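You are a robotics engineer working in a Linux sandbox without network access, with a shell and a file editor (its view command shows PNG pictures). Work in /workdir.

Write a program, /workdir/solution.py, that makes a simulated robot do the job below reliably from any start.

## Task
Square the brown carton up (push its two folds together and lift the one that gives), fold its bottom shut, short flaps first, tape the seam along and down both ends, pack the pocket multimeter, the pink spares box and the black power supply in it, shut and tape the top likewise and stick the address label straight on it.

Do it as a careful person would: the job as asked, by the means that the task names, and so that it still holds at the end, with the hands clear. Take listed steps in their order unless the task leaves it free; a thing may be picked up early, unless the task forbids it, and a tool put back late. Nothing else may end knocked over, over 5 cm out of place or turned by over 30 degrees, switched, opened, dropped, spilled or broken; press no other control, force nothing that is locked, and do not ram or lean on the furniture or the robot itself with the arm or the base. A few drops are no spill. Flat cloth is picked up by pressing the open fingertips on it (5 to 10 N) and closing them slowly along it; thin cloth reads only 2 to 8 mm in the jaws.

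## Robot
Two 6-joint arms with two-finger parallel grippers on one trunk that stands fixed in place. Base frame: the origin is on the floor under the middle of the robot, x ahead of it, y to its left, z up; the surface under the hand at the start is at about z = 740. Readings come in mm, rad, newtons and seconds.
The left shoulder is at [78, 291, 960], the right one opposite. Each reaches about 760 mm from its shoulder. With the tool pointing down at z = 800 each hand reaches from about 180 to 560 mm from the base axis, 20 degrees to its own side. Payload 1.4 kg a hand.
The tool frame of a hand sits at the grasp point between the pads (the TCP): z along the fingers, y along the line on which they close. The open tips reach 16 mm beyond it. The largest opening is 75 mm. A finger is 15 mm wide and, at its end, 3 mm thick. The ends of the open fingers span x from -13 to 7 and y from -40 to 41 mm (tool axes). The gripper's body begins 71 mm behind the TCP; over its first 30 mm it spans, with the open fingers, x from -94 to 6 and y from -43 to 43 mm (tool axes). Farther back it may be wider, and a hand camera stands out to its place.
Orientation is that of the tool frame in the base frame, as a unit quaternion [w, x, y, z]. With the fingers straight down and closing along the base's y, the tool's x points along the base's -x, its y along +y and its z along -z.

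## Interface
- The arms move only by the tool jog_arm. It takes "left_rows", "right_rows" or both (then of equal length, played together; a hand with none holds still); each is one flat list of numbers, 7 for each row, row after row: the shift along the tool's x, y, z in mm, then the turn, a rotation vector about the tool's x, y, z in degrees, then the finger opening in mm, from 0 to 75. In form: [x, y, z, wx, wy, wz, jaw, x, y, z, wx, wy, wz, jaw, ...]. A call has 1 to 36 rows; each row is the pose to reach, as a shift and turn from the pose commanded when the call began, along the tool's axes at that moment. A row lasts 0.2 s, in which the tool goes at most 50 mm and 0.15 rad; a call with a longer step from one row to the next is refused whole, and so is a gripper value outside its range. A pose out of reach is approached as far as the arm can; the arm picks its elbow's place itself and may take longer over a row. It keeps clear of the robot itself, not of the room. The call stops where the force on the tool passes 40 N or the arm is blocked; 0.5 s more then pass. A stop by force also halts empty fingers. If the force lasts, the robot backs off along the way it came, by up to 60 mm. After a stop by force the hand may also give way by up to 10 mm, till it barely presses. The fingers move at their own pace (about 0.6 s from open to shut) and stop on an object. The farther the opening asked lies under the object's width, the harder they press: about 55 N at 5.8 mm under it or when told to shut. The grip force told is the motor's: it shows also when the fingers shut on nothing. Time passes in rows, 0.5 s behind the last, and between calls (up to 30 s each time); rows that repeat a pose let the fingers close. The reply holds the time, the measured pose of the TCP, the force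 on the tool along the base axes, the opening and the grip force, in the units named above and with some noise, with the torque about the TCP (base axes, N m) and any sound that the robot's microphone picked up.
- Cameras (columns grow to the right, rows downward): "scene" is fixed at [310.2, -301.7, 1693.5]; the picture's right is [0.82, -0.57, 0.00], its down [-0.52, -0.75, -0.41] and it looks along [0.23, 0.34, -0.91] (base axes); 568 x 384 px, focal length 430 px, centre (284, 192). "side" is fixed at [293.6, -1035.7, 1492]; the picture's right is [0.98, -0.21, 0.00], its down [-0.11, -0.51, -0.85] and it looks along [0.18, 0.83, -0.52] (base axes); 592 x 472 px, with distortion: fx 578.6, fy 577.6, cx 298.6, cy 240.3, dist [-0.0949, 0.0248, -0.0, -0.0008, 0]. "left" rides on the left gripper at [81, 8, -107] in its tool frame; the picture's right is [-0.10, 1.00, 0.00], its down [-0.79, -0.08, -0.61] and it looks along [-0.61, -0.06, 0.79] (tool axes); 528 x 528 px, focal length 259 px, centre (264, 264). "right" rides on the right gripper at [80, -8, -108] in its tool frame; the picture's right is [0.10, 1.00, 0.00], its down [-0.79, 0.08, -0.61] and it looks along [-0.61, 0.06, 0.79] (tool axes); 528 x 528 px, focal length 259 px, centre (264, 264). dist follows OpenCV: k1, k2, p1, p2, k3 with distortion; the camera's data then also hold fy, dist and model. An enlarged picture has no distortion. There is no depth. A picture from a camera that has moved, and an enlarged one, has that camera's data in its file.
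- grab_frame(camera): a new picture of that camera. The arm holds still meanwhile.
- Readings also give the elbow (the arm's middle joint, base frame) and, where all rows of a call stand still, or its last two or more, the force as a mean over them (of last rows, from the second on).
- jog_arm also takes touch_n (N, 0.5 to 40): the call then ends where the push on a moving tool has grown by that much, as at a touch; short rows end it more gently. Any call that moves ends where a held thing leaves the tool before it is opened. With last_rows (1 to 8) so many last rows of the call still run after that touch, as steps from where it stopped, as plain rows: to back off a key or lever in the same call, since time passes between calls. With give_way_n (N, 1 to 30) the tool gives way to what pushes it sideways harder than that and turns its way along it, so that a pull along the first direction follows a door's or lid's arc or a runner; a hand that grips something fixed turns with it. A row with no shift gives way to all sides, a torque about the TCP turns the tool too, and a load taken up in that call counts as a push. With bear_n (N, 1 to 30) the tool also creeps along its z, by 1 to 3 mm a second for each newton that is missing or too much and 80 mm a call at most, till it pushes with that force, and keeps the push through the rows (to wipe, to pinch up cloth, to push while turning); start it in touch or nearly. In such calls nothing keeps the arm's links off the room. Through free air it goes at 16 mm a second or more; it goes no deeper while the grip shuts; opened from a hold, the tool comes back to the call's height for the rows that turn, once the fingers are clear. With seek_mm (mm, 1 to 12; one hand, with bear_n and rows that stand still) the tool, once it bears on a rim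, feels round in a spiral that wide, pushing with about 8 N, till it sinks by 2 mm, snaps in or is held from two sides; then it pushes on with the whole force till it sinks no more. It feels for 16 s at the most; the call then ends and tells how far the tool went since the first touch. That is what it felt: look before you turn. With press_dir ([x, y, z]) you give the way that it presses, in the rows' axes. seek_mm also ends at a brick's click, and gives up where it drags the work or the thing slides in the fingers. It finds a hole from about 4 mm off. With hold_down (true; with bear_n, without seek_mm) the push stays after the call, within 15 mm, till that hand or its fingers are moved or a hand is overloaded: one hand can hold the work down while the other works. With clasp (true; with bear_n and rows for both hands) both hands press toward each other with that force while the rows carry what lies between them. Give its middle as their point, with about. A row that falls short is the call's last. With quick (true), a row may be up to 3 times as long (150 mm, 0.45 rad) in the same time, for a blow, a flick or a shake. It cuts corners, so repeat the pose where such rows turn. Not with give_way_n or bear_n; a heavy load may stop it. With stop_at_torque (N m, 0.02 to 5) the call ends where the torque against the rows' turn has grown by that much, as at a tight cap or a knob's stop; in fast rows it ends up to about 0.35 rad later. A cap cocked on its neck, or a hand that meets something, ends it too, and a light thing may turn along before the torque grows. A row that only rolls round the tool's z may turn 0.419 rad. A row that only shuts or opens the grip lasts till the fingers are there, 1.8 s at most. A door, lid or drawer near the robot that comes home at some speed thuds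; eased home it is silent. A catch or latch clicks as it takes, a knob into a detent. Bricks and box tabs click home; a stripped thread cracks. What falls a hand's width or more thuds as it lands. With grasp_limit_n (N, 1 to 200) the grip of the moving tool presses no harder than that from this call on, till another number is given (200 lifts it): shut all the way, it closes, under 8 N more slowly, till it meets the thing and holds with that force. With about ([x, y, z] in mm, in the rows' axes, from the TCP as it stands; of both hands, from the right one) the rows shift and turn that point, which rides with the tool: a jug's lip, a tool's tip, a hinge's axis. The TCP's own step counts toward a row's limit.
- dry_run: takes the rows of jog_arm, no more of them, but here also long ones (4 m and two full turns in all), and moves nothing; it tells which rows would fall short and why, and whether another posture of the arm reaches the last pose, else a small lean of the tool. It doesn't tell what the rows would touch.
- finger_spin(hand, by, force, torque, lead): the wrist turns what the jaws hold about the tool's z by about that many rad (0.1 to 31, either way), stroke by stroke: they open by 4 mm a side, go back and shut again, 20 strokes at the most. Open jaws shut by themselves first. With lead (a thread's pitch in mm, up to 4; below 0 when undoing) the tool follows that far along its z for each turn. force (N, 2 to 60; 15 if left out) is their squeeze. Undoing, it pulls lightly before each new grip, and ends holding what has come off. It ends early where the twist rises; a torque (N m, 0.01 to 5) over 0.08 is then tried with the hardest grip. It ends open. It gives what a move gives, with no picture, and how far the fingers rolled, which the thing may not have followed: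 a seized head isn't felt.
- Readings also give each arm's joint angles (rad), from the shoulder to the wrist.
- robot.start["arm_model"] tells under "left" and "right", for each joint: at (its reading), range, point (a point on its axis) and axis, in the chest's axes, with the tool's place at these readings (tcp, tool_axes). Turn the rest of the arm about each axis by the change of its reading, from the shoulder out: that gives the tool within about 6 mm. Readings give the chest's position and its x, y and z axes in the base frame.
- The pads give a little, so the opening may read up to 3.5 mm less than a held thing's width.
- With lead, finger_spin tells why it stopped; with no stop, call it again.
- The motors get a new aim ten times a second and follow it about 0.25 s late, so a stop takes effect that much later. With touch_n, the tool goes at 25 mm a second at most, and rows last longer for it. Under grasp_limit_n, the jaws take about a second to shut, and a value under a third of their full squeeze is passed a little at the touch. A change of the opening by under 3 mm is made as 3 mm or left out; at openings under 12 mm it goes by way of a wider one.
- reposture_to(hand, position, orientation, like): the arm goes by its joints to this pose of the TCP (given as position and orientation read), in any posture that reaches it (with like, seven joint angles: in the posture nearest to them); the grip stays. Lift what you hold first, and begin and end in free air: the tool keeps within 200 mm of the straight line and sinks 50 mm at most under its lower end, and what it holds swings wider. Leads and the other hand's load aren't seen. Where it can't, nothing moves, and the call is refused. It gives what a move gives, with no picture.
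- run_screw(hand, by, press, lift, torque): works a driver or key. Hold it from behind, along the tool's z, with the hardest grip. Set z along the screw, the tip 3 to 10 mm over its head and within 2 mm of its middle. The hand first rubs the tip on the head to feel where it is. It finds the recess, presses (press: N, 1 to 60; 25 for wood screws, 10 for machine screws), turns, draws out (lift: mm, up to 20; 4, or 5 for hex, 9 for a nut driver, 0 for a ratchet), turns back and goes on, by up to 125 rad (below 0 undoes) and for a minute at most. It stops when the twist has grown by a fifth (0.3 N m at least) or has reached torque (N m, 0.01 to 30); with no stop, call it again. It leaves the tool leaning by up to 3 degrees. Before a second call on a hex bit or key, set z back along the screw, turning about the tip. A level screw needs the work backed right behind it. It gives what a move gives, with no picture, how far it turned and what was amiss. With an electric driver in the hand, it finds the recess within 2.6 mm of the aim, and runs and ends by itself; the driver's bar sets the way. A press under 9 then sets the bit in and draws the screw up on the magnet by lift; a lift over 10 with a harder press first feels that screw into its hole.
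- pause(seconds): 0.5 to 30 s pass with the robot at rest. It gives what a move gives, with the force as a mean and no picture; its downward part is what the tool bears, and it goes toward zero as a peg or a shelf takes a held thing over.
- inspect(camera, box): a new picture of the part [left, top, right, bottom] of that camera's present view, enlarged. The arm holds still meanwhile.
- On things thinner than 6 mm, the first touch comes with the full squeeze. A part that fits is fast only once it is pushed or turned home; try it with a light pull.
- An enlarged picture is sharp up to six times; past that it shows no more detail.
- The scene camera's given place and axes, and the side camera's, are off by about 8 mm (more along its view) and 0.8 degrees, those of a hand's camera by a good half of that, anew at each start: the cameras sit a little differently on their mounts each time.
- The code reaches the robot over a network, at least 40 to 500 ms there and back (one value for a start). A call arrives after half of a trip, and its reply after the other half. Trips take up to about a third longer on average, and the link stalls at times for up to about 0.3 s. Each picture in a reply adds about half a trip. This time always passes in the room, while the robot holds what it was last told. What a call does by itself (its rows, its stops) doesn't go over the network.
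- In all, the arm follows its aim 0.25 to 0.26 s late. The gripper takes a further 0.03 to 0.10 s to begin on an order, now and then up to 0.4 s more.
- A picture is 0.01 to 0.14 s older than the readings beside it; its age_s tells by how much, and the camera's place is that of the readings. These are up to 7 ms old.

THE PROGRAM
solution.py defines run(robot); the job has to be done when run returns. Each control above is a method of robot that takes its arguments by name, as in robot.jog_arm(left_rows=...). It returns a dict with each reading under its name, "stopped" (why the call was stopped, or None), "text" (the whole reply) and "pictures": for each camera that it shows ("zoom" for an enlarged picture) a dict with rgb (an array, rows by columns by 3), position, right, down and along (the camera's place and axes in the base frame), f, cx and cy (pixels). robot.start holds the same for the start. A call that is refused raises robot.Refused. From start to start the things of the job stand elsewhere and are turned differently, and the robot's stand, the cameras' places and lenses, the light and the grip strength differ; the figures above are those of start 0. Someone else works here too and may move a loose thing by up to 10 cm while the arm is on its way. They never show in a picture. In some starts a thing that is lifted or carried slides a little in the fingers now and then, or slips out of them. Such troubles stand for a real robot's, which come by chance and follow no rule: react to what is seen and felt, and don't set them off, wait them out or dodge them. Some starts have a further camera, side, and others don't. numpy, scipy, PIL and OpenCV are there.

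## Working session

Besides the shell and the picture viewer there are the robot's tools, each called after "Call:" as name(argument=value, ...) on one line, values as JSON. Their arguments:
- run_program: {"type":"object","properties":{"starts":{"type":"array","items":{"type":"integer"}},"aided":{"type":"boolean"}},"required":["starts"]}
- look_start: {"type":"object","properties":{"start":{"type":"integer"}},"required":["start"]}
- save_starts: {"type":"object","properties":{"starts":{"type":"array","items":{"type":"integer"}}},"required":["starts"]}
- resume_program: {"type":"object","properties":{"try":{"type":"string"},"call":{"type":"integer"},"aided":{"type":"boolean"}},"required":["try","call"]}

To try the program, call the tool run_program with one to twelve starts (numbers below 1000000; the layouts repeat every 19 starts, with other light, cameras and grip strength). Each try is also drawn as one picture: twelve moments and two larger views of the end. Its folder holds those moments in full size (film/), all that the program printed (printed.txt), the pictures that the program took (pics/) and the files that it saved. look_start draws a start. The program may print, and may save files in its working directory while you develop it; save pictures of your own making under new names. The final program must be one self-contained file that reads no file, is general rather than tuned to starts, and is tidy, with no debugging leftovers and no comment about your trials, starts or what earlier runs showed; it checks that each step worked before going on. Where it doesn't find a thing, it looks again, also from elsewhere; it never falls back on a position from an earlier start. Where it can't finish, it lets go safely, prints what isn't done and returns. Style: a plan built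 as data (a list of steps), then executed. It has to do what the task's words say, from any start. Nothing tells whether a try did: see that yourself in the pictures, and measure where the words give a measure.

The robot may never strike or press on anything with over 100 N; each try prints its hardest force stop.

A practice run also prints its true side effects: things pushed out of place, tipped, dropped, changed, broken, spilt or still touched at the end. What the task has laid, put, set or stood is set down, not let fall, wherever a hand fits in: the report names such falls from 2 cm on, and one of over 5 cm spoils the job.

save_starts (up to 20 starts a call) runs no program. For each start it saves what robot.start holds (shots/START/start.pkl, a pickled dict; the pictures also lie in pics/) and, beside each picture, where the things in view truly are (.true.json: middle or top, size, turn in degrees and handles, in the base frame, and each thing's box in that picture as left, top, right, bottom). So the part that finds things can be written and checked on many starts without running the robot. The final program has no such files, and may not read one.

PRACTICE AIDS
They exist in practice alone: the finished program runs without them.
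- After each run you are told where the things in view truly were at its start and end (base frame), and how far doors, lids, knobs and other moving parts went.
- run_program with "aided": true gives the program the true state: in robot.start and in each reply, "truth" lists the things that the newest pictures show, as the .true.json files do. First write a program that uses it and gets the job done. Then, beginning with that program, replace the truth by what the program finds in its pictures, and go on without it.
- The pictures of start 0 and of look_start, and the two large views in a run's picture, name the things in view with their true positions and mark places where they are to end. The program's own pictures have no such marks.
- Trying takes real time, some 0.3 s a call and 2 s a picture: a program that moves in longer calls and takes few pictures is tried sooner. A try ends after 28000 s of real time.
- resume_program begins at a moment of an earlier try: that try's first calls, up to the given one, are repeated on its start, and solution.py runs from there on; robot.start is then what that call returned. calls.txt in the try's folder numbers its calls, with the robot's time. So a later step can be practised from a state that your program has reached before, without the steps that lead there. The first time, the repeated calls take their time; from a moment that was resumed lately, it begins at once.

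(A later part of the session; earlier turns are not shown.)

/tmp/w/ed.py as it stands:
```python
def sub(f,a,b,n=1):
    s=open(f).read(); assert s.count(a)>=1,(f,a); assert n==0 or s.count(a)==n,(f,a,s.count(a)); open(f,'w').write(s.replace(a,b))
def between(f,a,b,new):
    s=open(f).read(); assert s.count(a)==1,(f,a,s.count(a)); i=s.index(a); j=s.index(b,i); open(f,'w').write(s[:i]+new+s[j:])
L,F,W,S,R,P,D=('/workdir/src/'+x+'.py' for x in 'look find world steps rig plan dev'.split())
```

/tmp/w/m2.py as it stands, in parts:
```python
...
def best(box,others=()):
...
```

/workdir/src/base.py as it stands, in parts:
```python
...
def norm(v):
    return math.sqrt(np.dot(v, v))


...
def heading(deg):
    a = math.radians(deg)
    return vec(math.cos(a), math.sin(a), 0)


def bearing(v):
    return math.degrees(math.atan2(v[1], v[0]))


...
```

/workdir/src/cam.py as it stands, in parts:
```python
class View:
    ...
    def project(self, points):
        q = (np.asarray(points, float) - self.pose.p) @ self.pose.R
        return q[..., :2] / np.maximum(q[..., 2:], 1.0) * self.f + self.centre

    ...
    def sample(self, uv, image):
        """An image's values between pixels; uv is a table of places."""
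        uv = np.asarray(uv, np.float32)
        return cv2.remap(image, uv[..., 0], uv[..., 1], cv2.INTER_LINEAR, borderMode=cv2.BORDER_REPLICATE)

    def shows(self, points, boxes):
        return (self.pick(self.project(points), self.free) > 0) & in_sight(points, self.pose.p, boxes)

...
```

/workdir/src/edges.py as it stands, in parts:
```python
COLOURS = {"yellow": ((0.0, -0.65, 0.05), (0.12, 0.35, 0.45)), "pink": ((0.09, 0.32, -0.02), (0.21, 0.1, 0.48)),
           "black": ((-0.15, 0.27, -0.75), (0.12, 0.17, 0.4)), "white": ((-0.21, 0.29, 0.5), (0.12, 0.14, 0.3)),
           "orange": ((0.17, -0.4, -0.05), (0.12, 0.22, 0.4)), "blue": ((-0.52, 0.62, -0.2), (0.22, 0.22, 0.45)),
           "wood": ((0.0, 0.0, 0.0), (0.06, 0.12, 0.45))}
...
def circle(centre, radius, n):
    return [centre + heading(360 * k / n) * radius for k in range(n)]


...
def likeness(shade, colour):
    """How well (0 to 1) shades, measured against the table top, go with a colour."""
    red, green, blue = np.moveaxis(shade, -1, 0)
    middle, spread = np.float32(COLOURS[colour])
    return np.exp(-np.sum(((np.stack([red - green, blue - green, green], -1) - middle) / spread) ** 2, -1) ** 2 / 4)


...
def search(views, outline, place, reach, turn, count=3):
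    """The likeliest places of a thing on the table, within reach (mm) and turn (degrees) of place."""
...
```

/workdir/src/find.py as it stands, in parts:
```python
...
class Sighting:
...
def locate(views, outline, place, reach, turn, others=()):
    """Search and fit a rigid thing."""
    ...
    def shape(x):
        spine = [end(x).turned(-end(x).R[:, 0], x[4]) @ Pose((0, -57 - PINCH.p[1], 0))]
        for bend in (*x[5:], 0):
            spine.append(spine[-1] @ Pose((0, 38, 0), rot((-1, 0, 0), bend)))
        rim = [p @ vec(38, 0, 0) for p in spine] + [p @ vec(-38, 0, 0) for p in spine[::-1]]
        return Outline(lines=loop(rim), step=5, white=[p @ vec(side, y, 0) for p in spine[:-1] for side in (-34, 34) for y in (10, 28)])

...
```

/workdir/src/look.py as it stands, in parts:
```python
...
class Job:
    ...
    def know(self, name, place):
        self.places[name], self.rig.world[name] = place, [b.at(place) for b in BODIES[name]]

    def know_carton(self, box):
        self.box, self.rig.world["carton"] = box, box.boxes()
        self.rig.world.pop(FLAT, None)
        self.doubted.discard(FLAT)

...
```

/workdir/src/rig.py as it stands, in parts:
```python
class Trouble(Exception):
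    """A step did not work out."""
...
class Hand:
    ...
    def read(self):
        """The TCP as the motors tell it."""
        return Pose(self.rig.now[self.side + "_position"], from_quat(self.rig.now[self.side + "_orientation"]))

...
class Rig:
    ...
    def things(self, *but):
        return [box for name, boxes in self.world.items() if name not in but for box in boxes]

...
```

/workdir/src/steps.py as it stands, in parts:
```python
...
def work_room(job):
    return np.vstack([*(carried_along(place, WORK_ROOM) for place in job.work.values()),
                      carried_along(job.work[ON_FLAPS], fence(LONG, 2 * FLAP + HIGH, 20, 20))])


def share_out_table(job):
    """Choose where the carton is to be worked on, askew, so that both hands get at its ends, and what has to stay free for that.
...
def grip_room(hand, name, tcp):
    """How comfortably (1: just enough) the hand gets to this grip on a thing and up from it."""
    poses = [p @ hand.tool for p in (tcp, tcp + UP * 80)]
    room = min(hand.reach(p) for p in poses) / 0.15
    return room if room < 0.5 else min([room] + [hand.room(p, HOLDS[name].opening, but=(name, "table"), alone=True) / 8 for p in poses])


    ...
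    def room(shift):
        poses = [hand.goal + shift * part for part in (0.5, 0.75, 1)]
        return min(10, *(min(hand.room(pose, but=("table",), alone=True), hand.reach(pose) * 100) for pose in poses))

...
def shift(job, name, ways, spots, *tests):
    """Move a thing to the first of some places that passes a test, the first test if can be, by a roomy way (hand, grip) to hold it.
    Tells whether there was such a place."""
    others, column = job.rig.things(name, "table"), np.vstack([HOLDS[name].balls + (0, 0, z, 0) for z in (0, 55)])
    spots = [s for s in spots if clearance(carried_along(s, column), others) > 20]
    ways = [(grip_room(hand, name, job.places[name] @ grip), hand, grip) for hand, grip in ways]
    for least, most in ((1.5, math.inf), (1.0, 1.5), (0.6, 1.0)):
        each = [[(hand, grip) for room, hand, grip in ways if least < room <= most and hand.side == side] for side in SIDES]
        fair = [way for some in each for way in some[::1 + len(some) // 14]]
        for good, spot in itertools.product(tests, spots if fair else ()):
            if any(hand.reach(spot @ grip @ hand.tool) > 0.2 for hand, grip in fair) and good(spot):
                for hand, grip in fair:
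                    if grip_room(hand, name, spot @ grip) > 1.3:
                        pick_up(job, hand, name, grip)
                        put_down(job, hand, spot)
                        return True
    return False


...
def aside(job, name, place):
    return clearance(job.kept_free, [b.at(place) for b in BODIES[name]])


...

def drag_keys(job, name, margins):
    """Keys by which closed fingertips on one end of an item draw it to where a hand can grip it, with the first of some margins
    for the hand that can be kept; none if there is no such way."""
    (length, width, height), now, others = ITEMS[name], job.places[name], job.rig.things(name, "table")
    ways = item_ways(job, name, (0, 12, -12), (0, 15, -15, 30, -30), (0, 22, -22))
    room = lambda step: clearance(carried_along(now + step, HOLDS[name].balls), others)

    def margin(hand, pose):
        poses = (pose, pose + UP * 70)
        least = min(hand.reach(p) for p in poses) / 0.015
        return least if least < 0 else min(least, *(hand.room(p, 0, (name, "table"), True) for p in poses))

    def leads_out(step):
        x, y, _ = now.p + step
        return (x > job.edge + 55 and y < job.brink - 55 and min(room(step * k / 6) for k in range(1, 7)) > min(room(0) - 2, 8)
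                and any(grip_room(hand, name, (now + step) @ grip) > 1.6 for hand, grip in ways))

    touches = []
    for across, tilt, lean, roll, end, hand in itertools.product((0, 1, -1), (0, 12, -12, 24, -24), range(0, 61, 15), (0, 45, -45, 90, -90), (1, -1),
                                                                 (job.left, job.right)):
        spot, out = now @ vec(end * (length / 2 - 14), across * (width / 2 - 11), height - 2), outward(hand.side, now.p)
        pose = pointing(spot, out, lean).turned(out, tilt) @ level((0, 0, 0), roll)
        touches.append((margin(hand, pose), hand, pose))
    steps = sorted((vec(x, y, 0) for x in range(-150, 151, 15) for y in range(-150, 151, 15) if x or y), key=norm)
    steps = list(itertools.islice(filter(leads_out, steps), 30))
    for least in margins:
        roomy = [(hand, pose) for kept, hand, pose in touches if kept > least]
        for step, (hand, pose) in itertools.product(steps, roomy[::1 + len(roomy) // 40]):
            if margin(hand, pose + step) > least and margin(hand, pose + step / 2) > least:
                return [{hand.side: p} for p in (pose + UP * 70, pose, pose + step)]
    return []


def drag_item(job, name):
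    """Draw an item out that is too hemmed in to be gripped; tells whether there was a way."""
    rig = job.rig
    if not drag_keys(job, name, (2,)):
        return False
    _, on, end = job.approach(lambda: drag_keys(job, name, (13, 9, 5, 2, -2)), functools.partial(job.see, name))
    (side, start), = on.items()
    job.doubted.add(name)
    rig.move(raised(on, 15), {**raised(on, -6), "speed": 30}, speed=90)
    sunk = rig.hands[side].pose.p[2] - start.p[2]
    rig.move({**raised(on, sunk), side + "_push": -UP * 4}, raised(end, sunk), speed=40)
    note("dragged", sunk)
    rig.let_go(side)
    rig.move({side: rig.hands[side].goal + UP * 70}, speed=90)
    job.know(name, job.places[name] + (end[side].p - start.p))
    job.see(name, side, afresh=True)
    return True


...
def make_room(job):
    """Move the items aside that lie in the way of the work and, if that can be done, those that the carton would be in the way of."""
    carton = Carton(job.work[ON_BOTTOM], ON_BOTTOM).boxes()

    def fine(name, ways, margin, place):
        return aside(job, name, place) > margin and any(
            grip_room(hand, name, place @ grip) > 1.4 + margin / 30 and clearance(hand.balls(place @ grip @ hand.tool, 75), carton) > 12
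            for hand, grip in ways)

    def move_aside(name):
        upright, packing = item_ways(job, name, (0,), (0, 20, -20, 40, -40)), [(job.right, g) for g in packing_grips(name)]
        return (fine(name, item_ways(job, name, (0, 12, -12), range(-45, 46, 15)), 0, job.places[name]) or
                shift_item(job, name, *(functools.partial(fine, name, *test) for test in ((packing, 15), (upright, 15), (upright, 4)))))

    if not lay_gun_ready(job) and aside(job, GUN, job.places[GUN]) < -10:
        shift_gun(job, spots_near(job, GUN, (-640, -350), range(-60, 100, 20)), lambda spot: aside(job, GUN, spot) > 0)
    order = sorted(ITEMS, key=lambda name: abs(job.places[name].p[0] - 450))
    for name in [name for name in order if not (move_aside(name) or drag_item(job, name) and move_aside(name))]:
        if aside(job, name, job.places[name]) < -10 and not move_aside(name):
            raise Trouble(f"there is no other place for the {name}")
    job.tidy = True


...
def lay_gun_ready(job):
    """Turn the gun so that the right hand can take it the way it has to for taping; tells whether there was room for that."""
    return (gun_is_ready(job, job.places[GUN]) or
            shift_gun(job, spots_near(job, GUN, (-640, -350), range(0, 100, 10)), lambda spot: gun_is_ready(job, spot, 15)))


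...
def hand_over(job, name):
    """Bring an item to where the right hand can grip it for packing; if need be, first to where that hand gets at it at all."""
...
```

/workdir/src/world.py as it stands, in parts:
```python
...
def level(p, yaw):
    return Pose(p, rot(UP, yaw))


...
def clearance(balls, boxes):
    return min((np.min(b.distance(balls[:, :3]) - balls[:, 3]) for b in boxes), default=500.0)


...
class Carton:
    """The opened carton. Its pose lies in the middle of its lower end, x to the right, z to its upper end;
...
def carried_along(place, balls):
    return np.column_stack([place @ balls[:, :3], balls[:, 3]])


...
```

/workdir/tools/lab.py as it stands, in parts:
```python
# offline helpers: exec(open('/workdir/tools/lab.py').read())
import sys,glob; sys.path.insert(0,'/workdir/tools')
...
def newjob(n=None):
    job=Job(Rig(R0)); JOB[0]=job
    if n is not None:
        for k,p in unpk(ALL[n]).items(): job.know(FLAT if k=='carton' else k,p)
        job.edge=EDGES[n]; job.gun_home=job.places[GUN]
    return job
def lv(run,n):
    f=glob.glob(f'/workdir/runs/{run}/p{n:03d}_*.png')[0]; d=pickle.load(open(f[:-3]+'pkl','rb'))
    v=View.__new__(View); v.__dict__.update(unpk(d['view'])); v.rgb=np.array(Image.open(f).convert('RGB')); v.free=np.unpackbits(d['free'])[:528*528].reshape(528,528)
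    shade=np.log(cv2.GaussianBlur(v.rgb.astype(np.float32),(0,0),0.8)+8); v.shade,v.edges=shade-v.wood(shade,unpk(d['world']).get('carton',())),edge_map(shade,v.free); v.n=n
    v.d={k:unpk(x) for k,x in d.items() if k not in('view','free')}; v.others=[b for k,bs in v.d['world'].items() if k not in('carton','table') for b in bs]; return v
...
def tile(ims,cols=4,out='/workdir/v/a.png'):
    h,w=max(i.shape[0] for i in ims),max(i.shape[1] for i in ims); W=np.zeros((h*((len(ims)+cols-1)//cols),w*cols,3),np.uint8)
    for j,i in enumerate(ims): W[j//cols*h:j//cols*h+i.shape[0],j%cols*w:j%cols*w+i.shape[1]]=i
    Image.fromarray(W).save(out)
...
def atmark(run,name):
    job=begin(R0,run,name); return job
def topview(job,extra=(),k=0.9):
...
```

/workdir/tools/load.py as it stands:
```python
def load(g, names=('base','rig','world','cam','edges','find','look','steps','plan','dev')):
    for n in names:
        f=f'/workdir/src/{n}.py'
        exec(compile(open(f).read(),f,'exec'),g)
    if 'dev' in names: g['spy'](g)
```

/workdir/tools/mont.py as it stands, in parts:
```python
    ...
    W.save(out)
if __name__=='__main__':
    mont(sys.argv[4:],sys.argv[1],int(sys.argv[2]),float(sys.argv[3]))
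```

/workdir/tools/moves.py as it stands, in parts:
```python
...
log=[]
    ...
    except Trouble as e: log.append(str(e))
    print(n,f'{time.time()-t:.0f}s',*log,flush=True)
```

View /workdir/v/a.png

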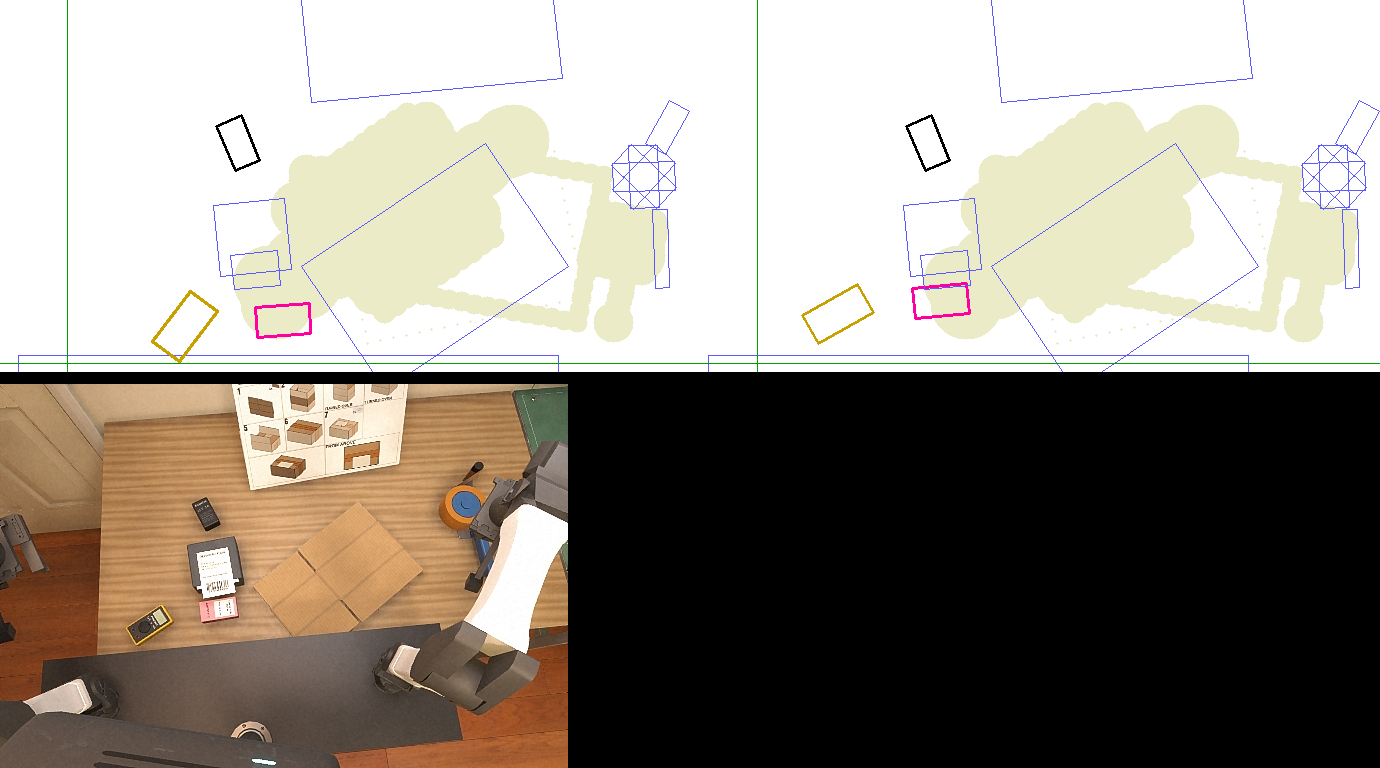

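```bash
cd /workdir && cat tools/moves.py | head -30; cat > tools/mc.py <<'E'
# mc.py SEED0 SEED1 [layouts]: item logistics with teleports; one item is displaced at its first pick
exec(open('/workdir/tools/lab.py').read())
BR=[430,330,330,330,330,330,330,430,430,330,330,368,330,430,330,330,330,330,330]
try: BR=pickle.load(open('/workdir/tools/brinks.pkl','rb'))
except Exception: pass
note=lambda *a:None
ST={}
def pick_up(job,hand,name,grip):
    if name==ST['who'] and not ST['did']:
        ST['did']=True; d=ST['dice']; now=job.places[name]; others=job.rig.things(name,'table','stand')
        for _ in range(50):
            p=(now+heading(d.uniform(0,360))*d.uniform(50,100))@level((0,0,0),d.uniform(-10,10))
            if p.p[0]>job.edge+25 and p.p[1]<job.brink-25 and clearance(carried_along(p,HOLDS[name].balls),others)>3: job.know(name,p); break
        ST['log'].append(f'bump{np.round(job.places[name].p[:2]).astype(int)}'); raise Trouble('bump')
    hand.held=name
def put_down(job,hand,place):
    ST['log'].append(hand.side[0]+':'+hand.held.split()[-1][:4]); job.know(hand.held,place); hand.held=None
src=open('/workdir/src/steps.py').read(); a=src.index('def drag_item('); s=src[a:src.index('\n\n\n',a)]
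s=s[:s.index('    _, on, end')]+'''    _, on, end = eval(re.search(r"approach\\(lambda: (drag_keys\\(.*\\)), functools",src).group(1)); (side,start),=on.items(); ST['log'].append('drag:'+name.split()[-1][:4])
    job.know(name,(job.places[name]+(end[side].p-start.p))@level((0,0,0),ST['dice'].uniform(-15,15))); return True'''
exec(s)
def one(n,seed):
    job=newjob(n); job.brink=BR[n]; ST.update(who=list(ITEMS)[seed%3],did=False,dice=np.random.default_rng(seed*19+n),log=[]); share_out_table(job)
    def tries(f):
        for k in range(3):
            try: f(); return True
            except Trouble as e:
                if str(e)!='bump': ST['log'].append(f'FAIL {e}'); ST['job']=job; return False
    if not tries(lambda: make_room(job)): return
    job.kept_free=work_room(job); job.know_carton(Carton(job.work[ON_BOTTOM],ON_BOTTOM)); ST['log'].append('|')
    def pk_(name):
        hand_over(job,name); pick_up(job,job.right,name,None); job.right.held=None; job.rig.world.pop(name); job.packed[name]=ORIGIN
    for name in ITEMS:
        if not tries(lambda: pk_(name)): return
if __name__=='__main__' and sys.argv[1:]:
    for seed in range(int(sys.argv[1]),int(sys.argv[2])):
        for n in [int(x) for x in sys.argv[3:]] or range(19):
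            t=time.time(); one(n,seed); print(n,seed,ST['who'].split()[-1][:4],' '.join(ST['log']),f'{time.time()-t:.0f}s',flush=True)
E
python3 - <<'E'
import glob,re,pickle
B={}
for f in sorted(glob.glob('/workdir/runs/0[67]*_start*/log.txt')):
    m=re.search(r'survey edge ([\d.]+) ([\d.]+)',open(f).read())
    if m: B[int(re.search(r'start(\d+)',f).group(1))%19]=float(m.group(2))
print(sorted(B.items())); pickle.dump(B,open('/workdir/tools/brinks.pkl','wb'))
E
(timeout 560 python3 tools/mc.py 0 3 > /tmp/w/m1.txt 2>&1 & timeout 560 python3 tools/mc.py 3 6 > /tmp/w/m2.txt 2>&1; wait); cat /tmp/w/m1.txt /tmp/w/m2.txt | wc -l; grep -E 'FAIL|Error|drag' /tmp/w/m1.txt /tmp/w/m2.txt | cut -d: -f2-
```

```text
exec(open('/workdir/tools/lab.py').read())
BR=[440,330,335,370,300,255,380,490,455,305,405,340,335,350,250,320,320,370,330]
log=[]
def pick_up(job,hand,name,grip): NAME[0]=name; log.append(f'{hand.side[0]}:{name.split()[-1][:3]}({grip_room(hand,name,job.places[name]@grip):.1f},t{math.degrees(math.asin(grip.R[2,1])):.0f})')
def put_down(job,hand,spot): job.know(NAME[0],spot); log[-1]+='%d,%d'%tuple(spot.p[:2])
NAME=[0]
for n in ([int(a) for a in sys.argv[1:]] or range(19)):
    job=newjob(n); job.brink=BR[n]; log.clear(); t=time.time(); park=lambda *a:0
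    try:
        share_out_table(job); lay_gun_ready(job); make_room(job); log+=[f'in way {k[:5]} {aside(job,k,job.places[k]):.0f}' for k in ITEMS if aside(job,k,job.places[k])<0]; log.append('|'); job.know_carton(Carton(job.work[ON_BOTTOM],ON_BOTTOM))
        for name in ITEMS:
            if packing_grip(job, name, job.places[name])[0] < 1 and not shift_item(job, name, *(lambda spot, least=least: packing_grip(job, name, spot)[0] > least for least in (1.8, 1.3))): log.append('FAIL '+name)
            del job.rig.world[name]
        if not gun_is_back(job): return_gun(job)
    except Trouble as e: log.append(str(e))
    print(n,f'{time.time()-t:.0f}s',*log,flush=True)
[(0, 422.0), (1, 318.0), (2, 366.0), (3, 370.0), (4, 322.0), (5, 274.0), (6, 372.0), (7, 448.0), (8, 448.0), (9, 322.0), (10, 420.0), (11, 368.0), (12, 332.0), (13, 368.0), (14, 328.0), (15, 322.0), (16, 322.0), (17, 372.0), (18, 320.0)]
49
2 0 mult r:gun bump[499  97] l:box drag:supp | l:mult l:box drag:supp l:supp 34s
3 0 mult r:gun l:supp l:box drag:mult bump[295 124] | r:box 31s
11 0 mult r:gun drag:mult l:box | bump[192 183] drag:mult r:mult l:box l:supp 90s
2 1 box r:gun l:mult bump[337  -5] l:box drag:supp | r:mult l:box l:supp 24s
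3 1 box r:gun l:supp bump[207  16] drag:mult l:mult drag:box l:box | l:mult l:box 43s
2 3 mult r:gun bump[461  73] l:mult l:box drag:supp | l:mult l:box r:supp 26s
3 3 mult r:gun l:supp l:box drag:mult bump[288  93] l:mult | l:mult r:box 38s
11 3 mult r:gun drag:mult bump[356 170] l:mult l:box | l:mult l:box l:supp 42s
2 4 box r:gun l:mult bump[366 149] drag:supp | l:mult l:box l:supp 22s
3 4 box r:gun l:supp bump[330  17] l:box drag:mult l:mult | l:mult r:box 39s
```

```bash
cd /workdir && cat > /tmp/w/c11.py <<'E'
exec(open('/workdir/tools/lab.py').read())
src=open('/workdir/src/steps.py').read(); src=src[src.index('def drag_keys('):src.index('def drag_item(')].replace("    for least in margins:","    print(len(steps),[s[:2].tolist() for s in steps[:8]],sorted([(round(k),h.side) for k,h,p in touches])[-5:],[round(room(vec(*s,0))) for s in ((0,0),(-30,-45),(0,60),(-30,0))])\n    for least in margins:")
exec(src)
job=atmark('070_start30','trouble3')
t=time.time(); k=drag_keys(job,SPARES,(2,)); print([{s:(np.round(p.p)) for s,p in x.items()} for x in k[1:]],round(time.time()-t,1))
exec(src.replace('> 1.6','> 1.2')); k=drag_keys(job,SPARES,(2,)); print([{s:(np.round(p.p)) for s,p in x.items()} for x in k[1:]],round(time.time()-t,1))
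E
python3 /tmp/w/c11.py | sed 's/np.float64//g'
```

```text
0 [] [(16, 'left'), (16, 'left'), (16, 'right'), (19, 'left'), (20, 'right')] [20, 33, 9, 33]
[] 6.2
10 [[0.0, -45.0], [-15.0, -45.0], [-30.0, -45.0], [0.0, 60.0], [-15.0, -60.0], [-15.0, 60.0], [-45.0, -45.0], [-30.0, -60.0]] [(16, 'left'), (16, 'left'), (16, 'right'), (19, 'left'), (20, 'right')] [20, 33, 9, 33]
[{'right': array([261.,  31., 766.])}, {'right': array([261., -14., 766.])}] 11.6
```

```bash
cd /workdir && cat > /tmp/w/c12.py <<'E'
exec(open('/tmp/w/ed.py').read())
s=open(S).read(); a=s.index('    def leads_out(step):'); b=s.index('    touches = []')
s=s[:a]+'''    def gain(step):
        """How well the item can be gripped after this step."""
        x, y, _ = now.p + step
        if x < job.edge + 55 or y > job.brink - 55 or min(room(step * k / 6) for k in range(1, 7)) < min(room(0) - 2, 8):
            return 0.0
        return min(max(grip_room(hand, name, (now + step) @ grip) for hand, grip in ways), 1.6)

'''+s[b:]
a=s.index('    steps = sorted((vec(x, y, 0)'); b=s.index('    for least in margins:')
s=s[:a]+'''    steps = [(gain(vec(x, y, 0)), vec(x, y, 0)) for x in range(-144, 145, 18) for y in range(-144, 145, 18) if x or y]
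    steps = [step for gained, step in sorted(steps, key=lambda s: norm(s[1]) - 300 * s[0]) if gained > 0.9][:30]
'''+s[b:]
open(S,'w').write(s)
sub(S,'if aside(job, name, job.places[name]) < -10 and not move_aside(name):','if aside(job, name, job.places[name]) < -16 and not move_aside(name):')
exec(open('/workdir/tools/lab.py').read())
for r,m,name in (('070_start30','trouble3',SPARES),('069_start11','room',SPARES),('069_start11','stood',SPARES),('069_start11','share',METER)):
    job=atmark(r,m); t=time.time(); k=drag_keys(job,name,(13,9,5,2,-2)); print([{s:(np.round(p.p)) for s,p in x.items()} for x in k[1:]],round(time.time()-t,1))
E
python3 /tmp/w/c12.py; grep -n 'def drag_keys' -A52 src/steps.py | cut -d- -f2- | tail -24
```

```text
[{'left': array([261.,  31., 766.])}, {'left': array([261., -23., 766.])}] 4.2
[{'right': array([198., -64., 766.])}, {'right': array([234., -46., 766.])}] 11.5
[{'right': array([198., -64., 766.])}, {'right': array([234., -64., 766.])}] 15.9
[{'left': array([265., 102., 767.])}, {'left': array([301., 174., 767.])}] 5.1
        for step, (hand, pose) in itertools.product(steps, roomy[::1 + len(roomy) // 40]):
            if margin(hand, pose + step) > least and margin(hand, pose + step / 2) > least:
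                return [{hand.side: p} for p in (pose + UP * 70, pose, pose + step)]
    return []


def drag_item(job, name):
    """Draw an item out that is too hemmed in to be gripped; tells whether there was a way."""
    rig = job.rig
    if not drag_keys(job, name, (2,)):
        return False
    _, on, end = job.approach(lambda: drag_keys(job, name, (13, 9, 5, 2, -2)), functools.partial(job.see, name))
    (side, start), = on.items()
    job.doubted.add(name)
    rig.move(raised(on, 15), {**raised(on, -6), "speed": 30}, speed=90)
    sunk = rig.hands[side].pose.p[2] - start.p[2]
    rig.move({**raised(on, sunk), side + "_push": -UP * 4}, raised(end, sunk), speed=40)
    note("dragged", sunk)
    rig.let_go(side)
    rig.move({side: rig.hands[side].goal + UP * 70}, speed=90)
    job.know(name, job.places[name] + (end[side].p - start.p))
    job.see(name, side, afresh=True)
    return True
```

```bash
cd /workdir && cat > /tmp/w/c12.py <<'E'
exec(open('/tmp/w/ed.py').read())
sub(S,'''    steps = [(gain(vec(x, y, 0)), vec(x, y, 0)) for x in range(-144, 145, 18) for y in range(-144, 145, 18) if x or y]
    steps = [step for gained, step in sorted(steps, key=lambda s: norm(s[1]) - 300 * s[0]) if gained > 0.9][:30]
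''','''    gains, enough = [(gain(vec(x, y, 0)), vec(x, y, 0)) for x, y in itertools.product(range(-144, 145, 18), repeat=2)], gain(np.zeros(3)) + 0.2
    steps = [step for gained, step in sorted(gains, key=lambda g: norm(g[1]) - 300 * g[0]) if gained > max(enough, 0.9)][:30]
''')
sub(S,'''    for name in [name for name in order if not (move_aside(name) or drag_item(job, name) and move_aside(name))]:
        if aside(job, name, job.places[name]) < -16 and not move_aside(name):
''','''    for name in [name for name in order if not move_aside(name)]:
        for _ in range(4):
            if move_aside(name) or not drag_item(job, name):
                break
        if aside(job, name, job.places[name]) < -16:
''')
exec(open('/workdir/tools/lab.py').read())
ims=[]
for r,n,name in (('070_start34',64,GUN),('070_start34',138,GUN),('069_start11',64,GUN),('070_start19',87,METER),('070_start30',40,METER),('070_start30',29,METER)):
    v=lv(r,n); p=v.d['places'][name]; s=locate([v],LOOKS[name],p,40,15); o=LOOKS[name].at(s.found); im=v.rgb.copy()
    for col,pts in o.colours.items():
        k=v.shows(pts,()); sh=v.sample(v.project(pts)[None],v.shade)[0][k]; print(r,n,col,k.sum(),round(likeness(sh,col).mean(),2),(np.quantile(np.stack([sh[:,0]-sh[:,1],sh[:,2]-sh[:,1],sh[:,1]],-1),[.2,.5,.8],axis=0).T*100).round().astype(int).tolist())
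        for u in v.project(pts[k]): cv2.circle(im,tuple(int(x+.5) for x in u),2,(0,255,0),-1)
    ims.append(cv2.resize(im,None,fx=.75,fy=.75,interpolation=cv2.INTER_AREA))
tile(ims,3)
E
python3 /tmp/w/c12.py
```

```text
070_start34 64 orange 7 0.16 [[-6, 7, 8], [-10, -1, 11], [-2, 7, 22]]
070_start34 64 blue 12 0.76 [[-54, -47, -34], [50, 52, 59], [-61, -36, 9]]
070_start34 138 orange 7 0.13 [[-5, 4, 9], [-10, 3, 12], [1, 10, 20]]
070_start34 138 blue 12 0.74 [[-55, -48, -35], [49, 52, 61], [-64, -35, 9]]
069_start11 64 orange 7 0.32 [[-2, 3, 14], [-22, 3, 10], [-9, 14, 20]]
069_start11 64 blue 13 0.93 [[-54, -52, -42], [54, 58, 59], [-48, -31, -3]]
070_start19 87 yellow 16 0.33 [[2, 9, 11], [-120, -92, -28], [-36, -15, -5]]
070_start19 87 black 16 0.23 [[-24, -12, -11], [13, 21, 22], [-148, -119, -7]]
070_start30 40 yellow 16 0.53 [[4, 8, 9], [-96, -74, -36], [-41, -28, -15]]
070_start30 40 black 16 0.23 [[-20, -14, -10], [3, 18, 25], [-158, -122, -31]]
070_start30 29 yellow 16 0.89 [[3, 4, 5], [-85, -75, -56], [-21, -11, -4]]
070_start30 29 black 16 0.66 [[-24, -16, -13], [19, 29, 31], [-88, -69, 6]]
```

View /workdir/v/a.png

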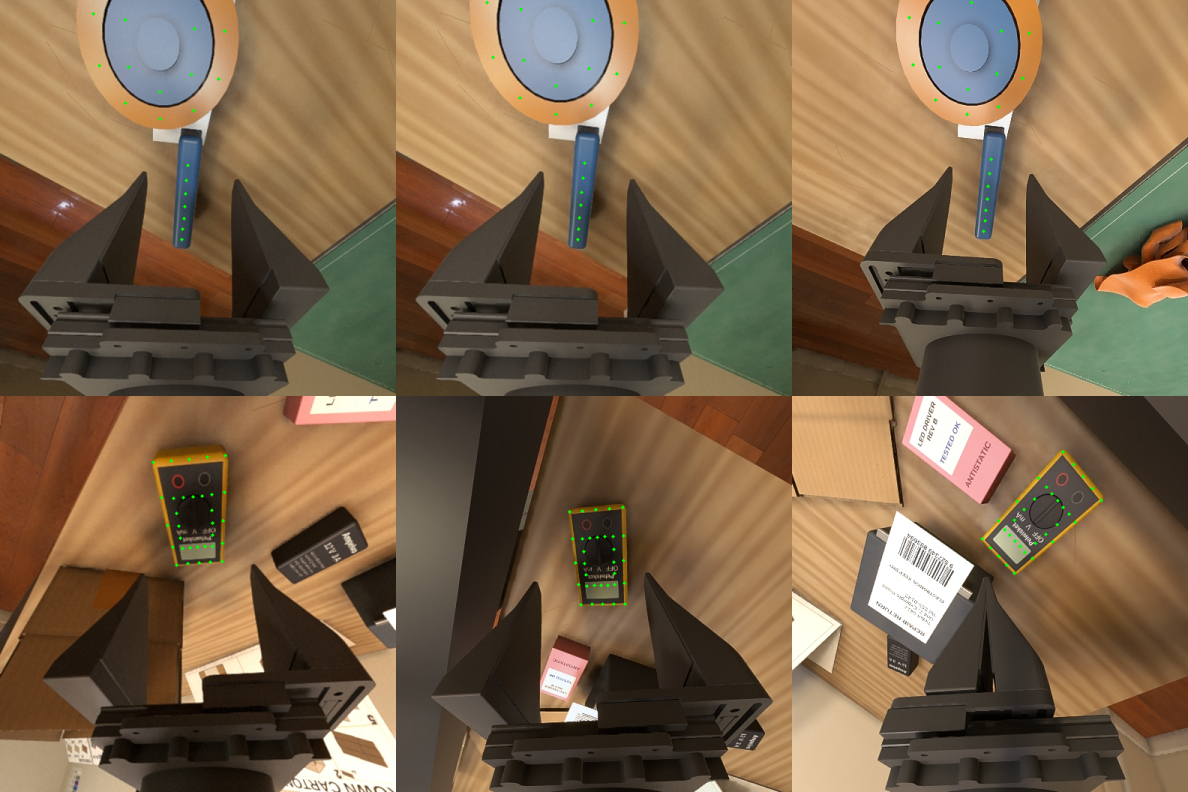

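```bash
cd /workdir && cat > /tmp/w/c12.py <<'E'
exec(open('/tmp/w/ed.py').read())
sub('/workdir/src/edges.py','"black": ((-0.15, 0.27, -0.75), (0.12, 0.17, 0.4))','"black": ((-0.15, 0.27, -0.92), (0.12, 0.17, 0.55))')
sub('/workdir/src/edges.py','"orange": ((0.17, -0.4, -0.05), (0.12, 0.22, 0.4))','"orange": ((0.15, -0.35, -0.03), (0.13, 0.28, 0.4))')
E
python3 /tmp/w/c12.py; (timeout 570 python3 tools/mc.py 0 9 11 > /tmp/w/m1.txt 2>&1 & timeout 570 python3 tools/mc.py 0 7 4 9 3 > /tmp/w/m2.txt 2>&1; wait); cat /tmp/w/m1.txt /tmp/w/m2.txt
```

```text
11 0 mult r:gun l:box | FAIL the pocket multimeter is out of reach 31s
11 1 box r:gun bump[182 -20] drag:mult l:mult drag:box l:box | r:mult l:box l:supp 84s
11 2 supp r:gun l:box | FAIL the pocket multimeter is out of reach 31s
11 3 mult r:gun l:box | FAIL the pocket multimeter is out of reach 31s
11 4 box r:gun bump[187 -29] drag:mult r:mult drag:box l:box | l:mult r:box l:supp 78s
11 5 supp r:gun l:box | FAIL the pocket multimeter is out of reach 30s
11 6 mult r:gun l:box | FAIL the pocket multimeter is out of reach 31s
11 7 box r:gun bump[185 -38] drag:mult drag:box r:box | l:mult r:mult r:box l:supp 92s
11 8 supp r:gun l:box | FAIL the pocket multimeter is out of reach 31s
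4 0 mult r:gun bump[179  47] l:box l:mult | l:mult l:supp 18s
9 0 mult l:supp l:box | bump[405  14] l:mult l:box 18s
3 0 mult r:gun l:supp l:box drag:mult bump[222 120] l:mult | l:mult r:box 45s
4 1 box r:gun l:mult bump[221 -91] l:box | l:mult l:box l:supp 23s
9 1 box l:supp bump[273  -7] l:box | l:mult l:box 18s
3 1 box r:gun l:supp bump[207  16] drag:mult l:mult drag:box l:box | l:mult l:box 60s
4 2 supp r:gun l:mult l:box | l:mult l:box bump[419  37] drag:supp l:supp 67s
9 2 supp bump[303   3] l:supp l:box | l:mult l:box 17s
3 2 supp r:gun bump[493  14] l:supp l:box drag:mult l:mult | l:mult r:box 45s
4 3 mult r:gun bump[209 136] l:box | l:mult l:box l:supp 21s
9 3 mult l:supp l:box | bump[338  47] l:mult l:box 19s
3 3 mult r:gun l:supp l:box drag:mult bump[333  81] l:mult | l:mult r:box 45s
4 4 box r:gun l:mult bump[245 -65] l:box | l:mult l:box l:supp 24s
9 4 box l:supp bump[293   2] l:box | l:mult l:box 18s
3 4 box r:gun l:supp bump[330  17] l:box drag:mult l:mult | l:mult r:box 46s
4 5 supp r:gun l:mult l:box | l:mult l:box bump[330 105] 20s
9 5 supp bump[411  25] r:supp l:box | l:mult l:box 16s
3 5 supp r:gun bump[495   7] l:supp l:box drag:mult l:mult | l:mult r:box 43s
```

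```bash
cd /workdir && cat > /tmp/w/c13.py <<'E'
import sys; sys.argv=sys.argv[:1]
exec(open('/workdir/tools/mc.py').read())
src2=open('/workdir/src/steps.py').read(); src2=src2[src2.index('def drag_keys('):src2.index('def drag_item(')].replace("    for least in margins:","    print(enough,len(steps),[s[:2].tolist() for s in steps[:8]],sorted([(round(k),h.side) for k,h,p in touches])[-5:],room(np.zeros(3)))\n    for least in margins:")
exec(src2)
one(11,0); job=ST['job']; print(ST['log'],job.edge,job.brink,{n.split()[-1]:(np.round(p.p[:2]).tolist(),round(bearing(p.R[:,0]))) for n,p in job.places.items()})
tile([topview(job,k=.6)],1)
E
python3 /tmp/w/c13.py | sed 's/np.float64//g'
```

```text
0.6674085372009972 0 [] [(16, 'left'), (16, 'left'), (17, 'left'), (17, 'right'), (18, 'left')] 5.511576816794104
0.6674085372009972 0 [] [(16, 'left'), (16, 'left'), (17, 'left'), (17, 'right'), (18, 'left')] 5.511576816794104
['r:gun', 'l:box', '|', 'FAIL the pocket multimeter is out of reach'] 156 368.0 {'multimeter': ([227.0, 108.0], -5), 'box': ([241.0, 210.0], -60), 'supply': ([521.0, 86.0], 23), 'label': ([339.0, 60.0], -84), 'gun': ([466.0, -640.0], 20), 'leaflet': ([601.0, -246.0], -84), 'carton': ([275.0, -180.0], -56)}
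```

View /workdir/v/a.png

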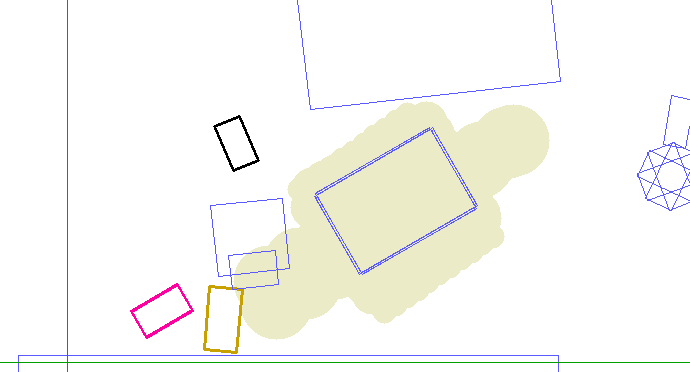

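```bash
cd /workdir && cat > /tmp/w/c12.py <<'E'
exec(open('/tmp/w/ed.py').read())
sub(S,'''    for name in [name for name in order if not move_aside(name)]:
        for _ in range(4):
            if move_aside(name) or not drag_item(job, name):
                break
        if aside(job, name, job.places[name]) < -16:
''','''    for name in [name for name in order if not clear_away(name)]:
        if not clear_away(name) and aside(job, name, job.places[name]) < -16:
''')
sub(S,'''    if not lay_gun_ready(job) and aside(job, GUN''','''    def clear_away(name, drags=3):
        return move_aside(name) or drags and drag_item(job, name) and clear_away(name, drags - 1)

    if not lay_gun_ready(job) and aside(job, GUN''')
sub(S,'''    spots = [s for s in spots if clearance(carried_along(s, column), others) > 20]
''','''    spots = [(clearance(carried_along(s, column), others), s) for s in spots]
    spots = [s for room, s in sorted(spots, key=lambda spot: spot[0] < 45) if room > 20]
''')
E
python3 /tmp/w/c12.py; (timeout 570 python3 tools/mc.py 0 9 11 > /tmp/w/m1.txt 2>&1 & timeout 570 python3 tools/mc.py 7 8  > /tmp/w/m2.txt 2>&1; wait); cat /tmp/w/m1.txt /tmp/w/m2.txt
```

```text
11 0 mult r:gun drag:mult bump[183 180] l:box drag:mult | FAIL the pocket multimeter is out of reach 74s
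11 1 box r:gun drag:mult r:mult bump[227  93] r:box | l:mult l:box l:supp 36s
11 2 supp r:gun drag:mult r:mult l:box | l:mult l:box bump[493  44] l:supp 37s
11 3 mult r:gun drag:mult bump[347 167] l:mult l:box | l:mult l:box l:supp 34s
11 4 box r:gun drag:mult l:mult bump[185  42] drag:box l:box | r:mult l:box l:supp 50s
11 5 supp r:gun drag:mult l:box | l:mult r:mult l:box bump[575 100] l:supp 45s
11 6 mult r:gun drag:mult l:box | bump[194 183] l:mult r:mult l:box l:supp 50s
11 7 box r:gun drag:mult bump[212  62] drag:box l:box | l:mult r:mult l:box l:supp 53s
11 8 supp r:gun drag:mult l:box | l:mult r:mult l:box bump[598  99] l:supp 44s
0 7 box r:gun | l:mult bump[464 186] l:box r:supp 12s
1 7 box l:supp bump[352  23] l:box | l:mult l:box 18s
2 7 box r:gun l:mult bump[419  12] l:box drag:supp | l:mult l:box l:supp 24s
3 7 box r:gun r:supp bump[340  23] l:box drag:mult l:mult | l:mult l:box 47s
4 7 box r:gun l:mult bump[289 -64] l:box | l:box l:supp 19s
5 7 box r:gun r:supp bump[247 -51] l:mult l:box | l:mult l:box 19s
6 7 box r:gun l:supp | l:mult bump[441 165] l:box 16s
7 7 box r:gun | l:mult bump[347  68] l:box l:supp 14s
8 7 box r:gun | l:mult bump[381  46] l:box l:supp 13s
9 7 box l:supp bump[277 -10] l:box | l:mult l:box 16s
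10 7 box r:gun l:supp bump[283   0] r:box | l:mult 13s
11 7 box r:gun drag:mult bump[212  62] drag:box l:box | l:mult r:mult l:box l:supp 53s
12 7 box r:gun l:mult l:supp | l:mult r:mult bump[400 153] r:box 21s
13 7 box r:gun | r:mult bump[513  12] l:box l:supp 12s
14 7 box r:gun bump[494   9] l:box | l:mult l:box r:supp 14s
15 7 box r:gun bump[424 -78] l:box r:supp | r:mult l:box l:supp 14s
16 7 box r:gun l:supp bump[415 108] l:box | l:mult l:box 16s
17 7 box r:gun bump[344 127] | l:mult l:box 12s
18 7 box r:gun r:mult l:supp | bump[433 237] l:box 13s
```

```bash
cd /workdir && cat > /tmp/w/c14.py <<'E'
exec(open('/workdir/tools/lab.py').read())
r='070_start21'; P=atmark(r,'survey').places[LEAFLET]; best=[]
for n in range(1,29):
    v=lv(r,n); c=P@(SHEET@np.array([(-210,0,300),(210,0,300),(210,0,0),(-210,0,0)],float)); uv=v.project(c)
    if (uv>0).all() and (uv<528).all(): best.append((cv2.contourArea(uv.astype(np.float32)),n,uv))
best.sort(key=lambda b:-b[0]); print([(int(a),n) for a,n,_ in best])
E
python3 /tmp/w/c14.py; ls runs/00[2-9]*/ -d | head; find runs/00[2-6]* -name '*leaf*' | head
```

```text
[(49760, 18), (23317, 13), (17575, 26), (11649, 3)]
runs/002_start5/
runs/003_start3/
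runs/003_start7/
runs/004_start0/
runs/005_start0/
runs/006_start6/
runs/007_start6/
runs/008_start6/
runs/009_start6/
runs/002_start5/leaf2.png
runs/002_start5/leaf.png
runs/002_start5/leaf1.png
runs/002_start5/leaf3.png
```

View /workdir/runs/070_start21/film.png

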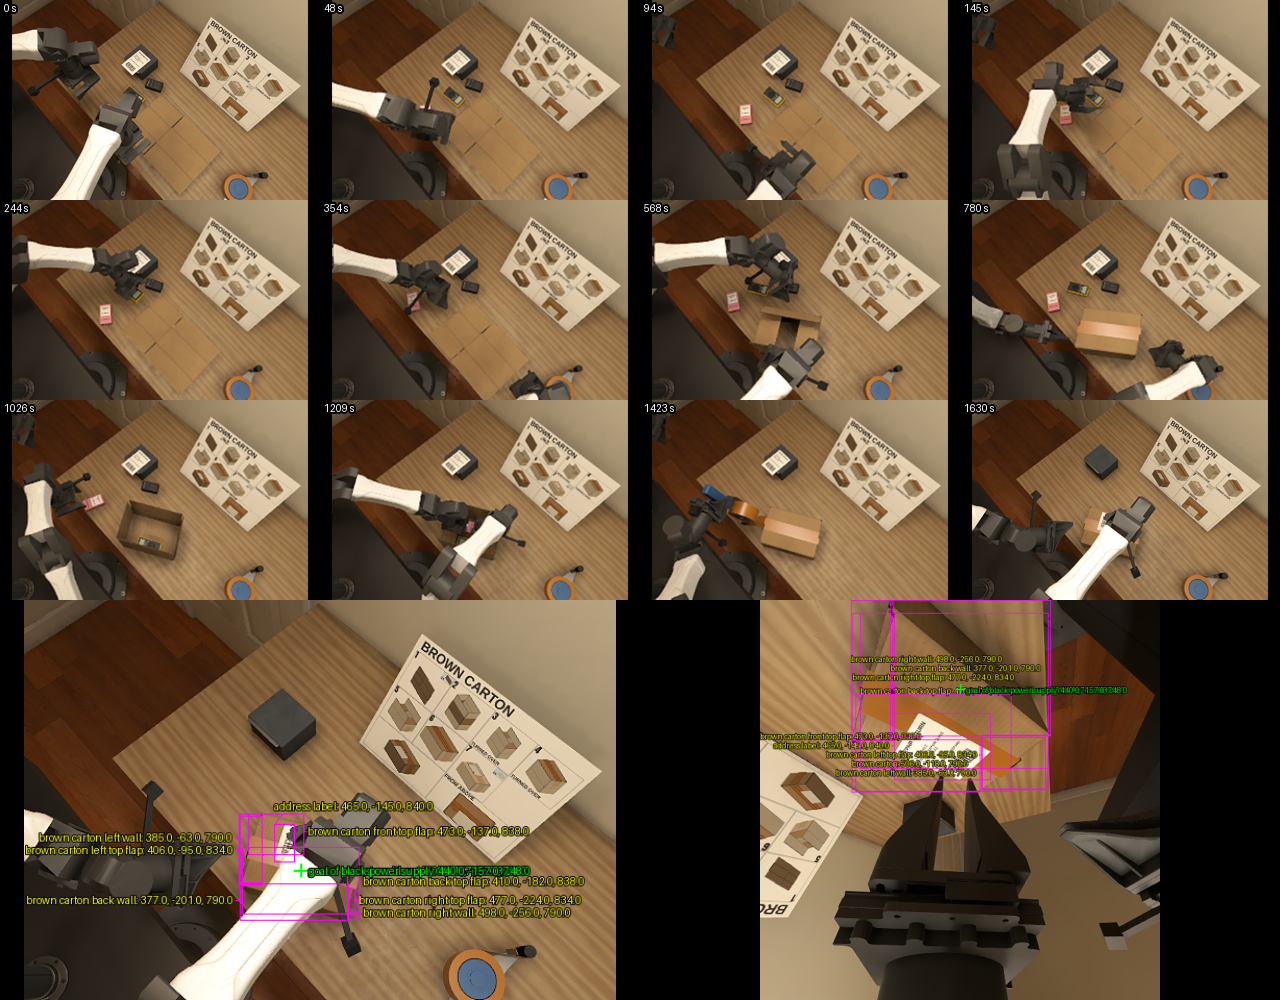

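```bash
cd /workdir && cat > /tmp/w/c14.py <<'E'
exec(open('/workdir/tools/lab.py').read())
ims=[np.array(Image.open(f'/workdir/runs/002_start5/{f}.png').convert('RGB')) for f in ('leaf','leaf2','leaf3')]
print([i.shape for i in ims])
f=sorted(glob.glob('/workdir/runs/070_start21/p*_*.png'))[-2:]
tile([cv2.resize(i,(560,int(560*i.shape[0]/i.shape[1]))) for i in ims]+[np.array(Image.open(x).convert('RGB')) for x in f],3)
E
python3 /tmp/w/c14.py
```

```text
[(476, 592, 3), (476, 592, 3), (476, 592, 3)]
```

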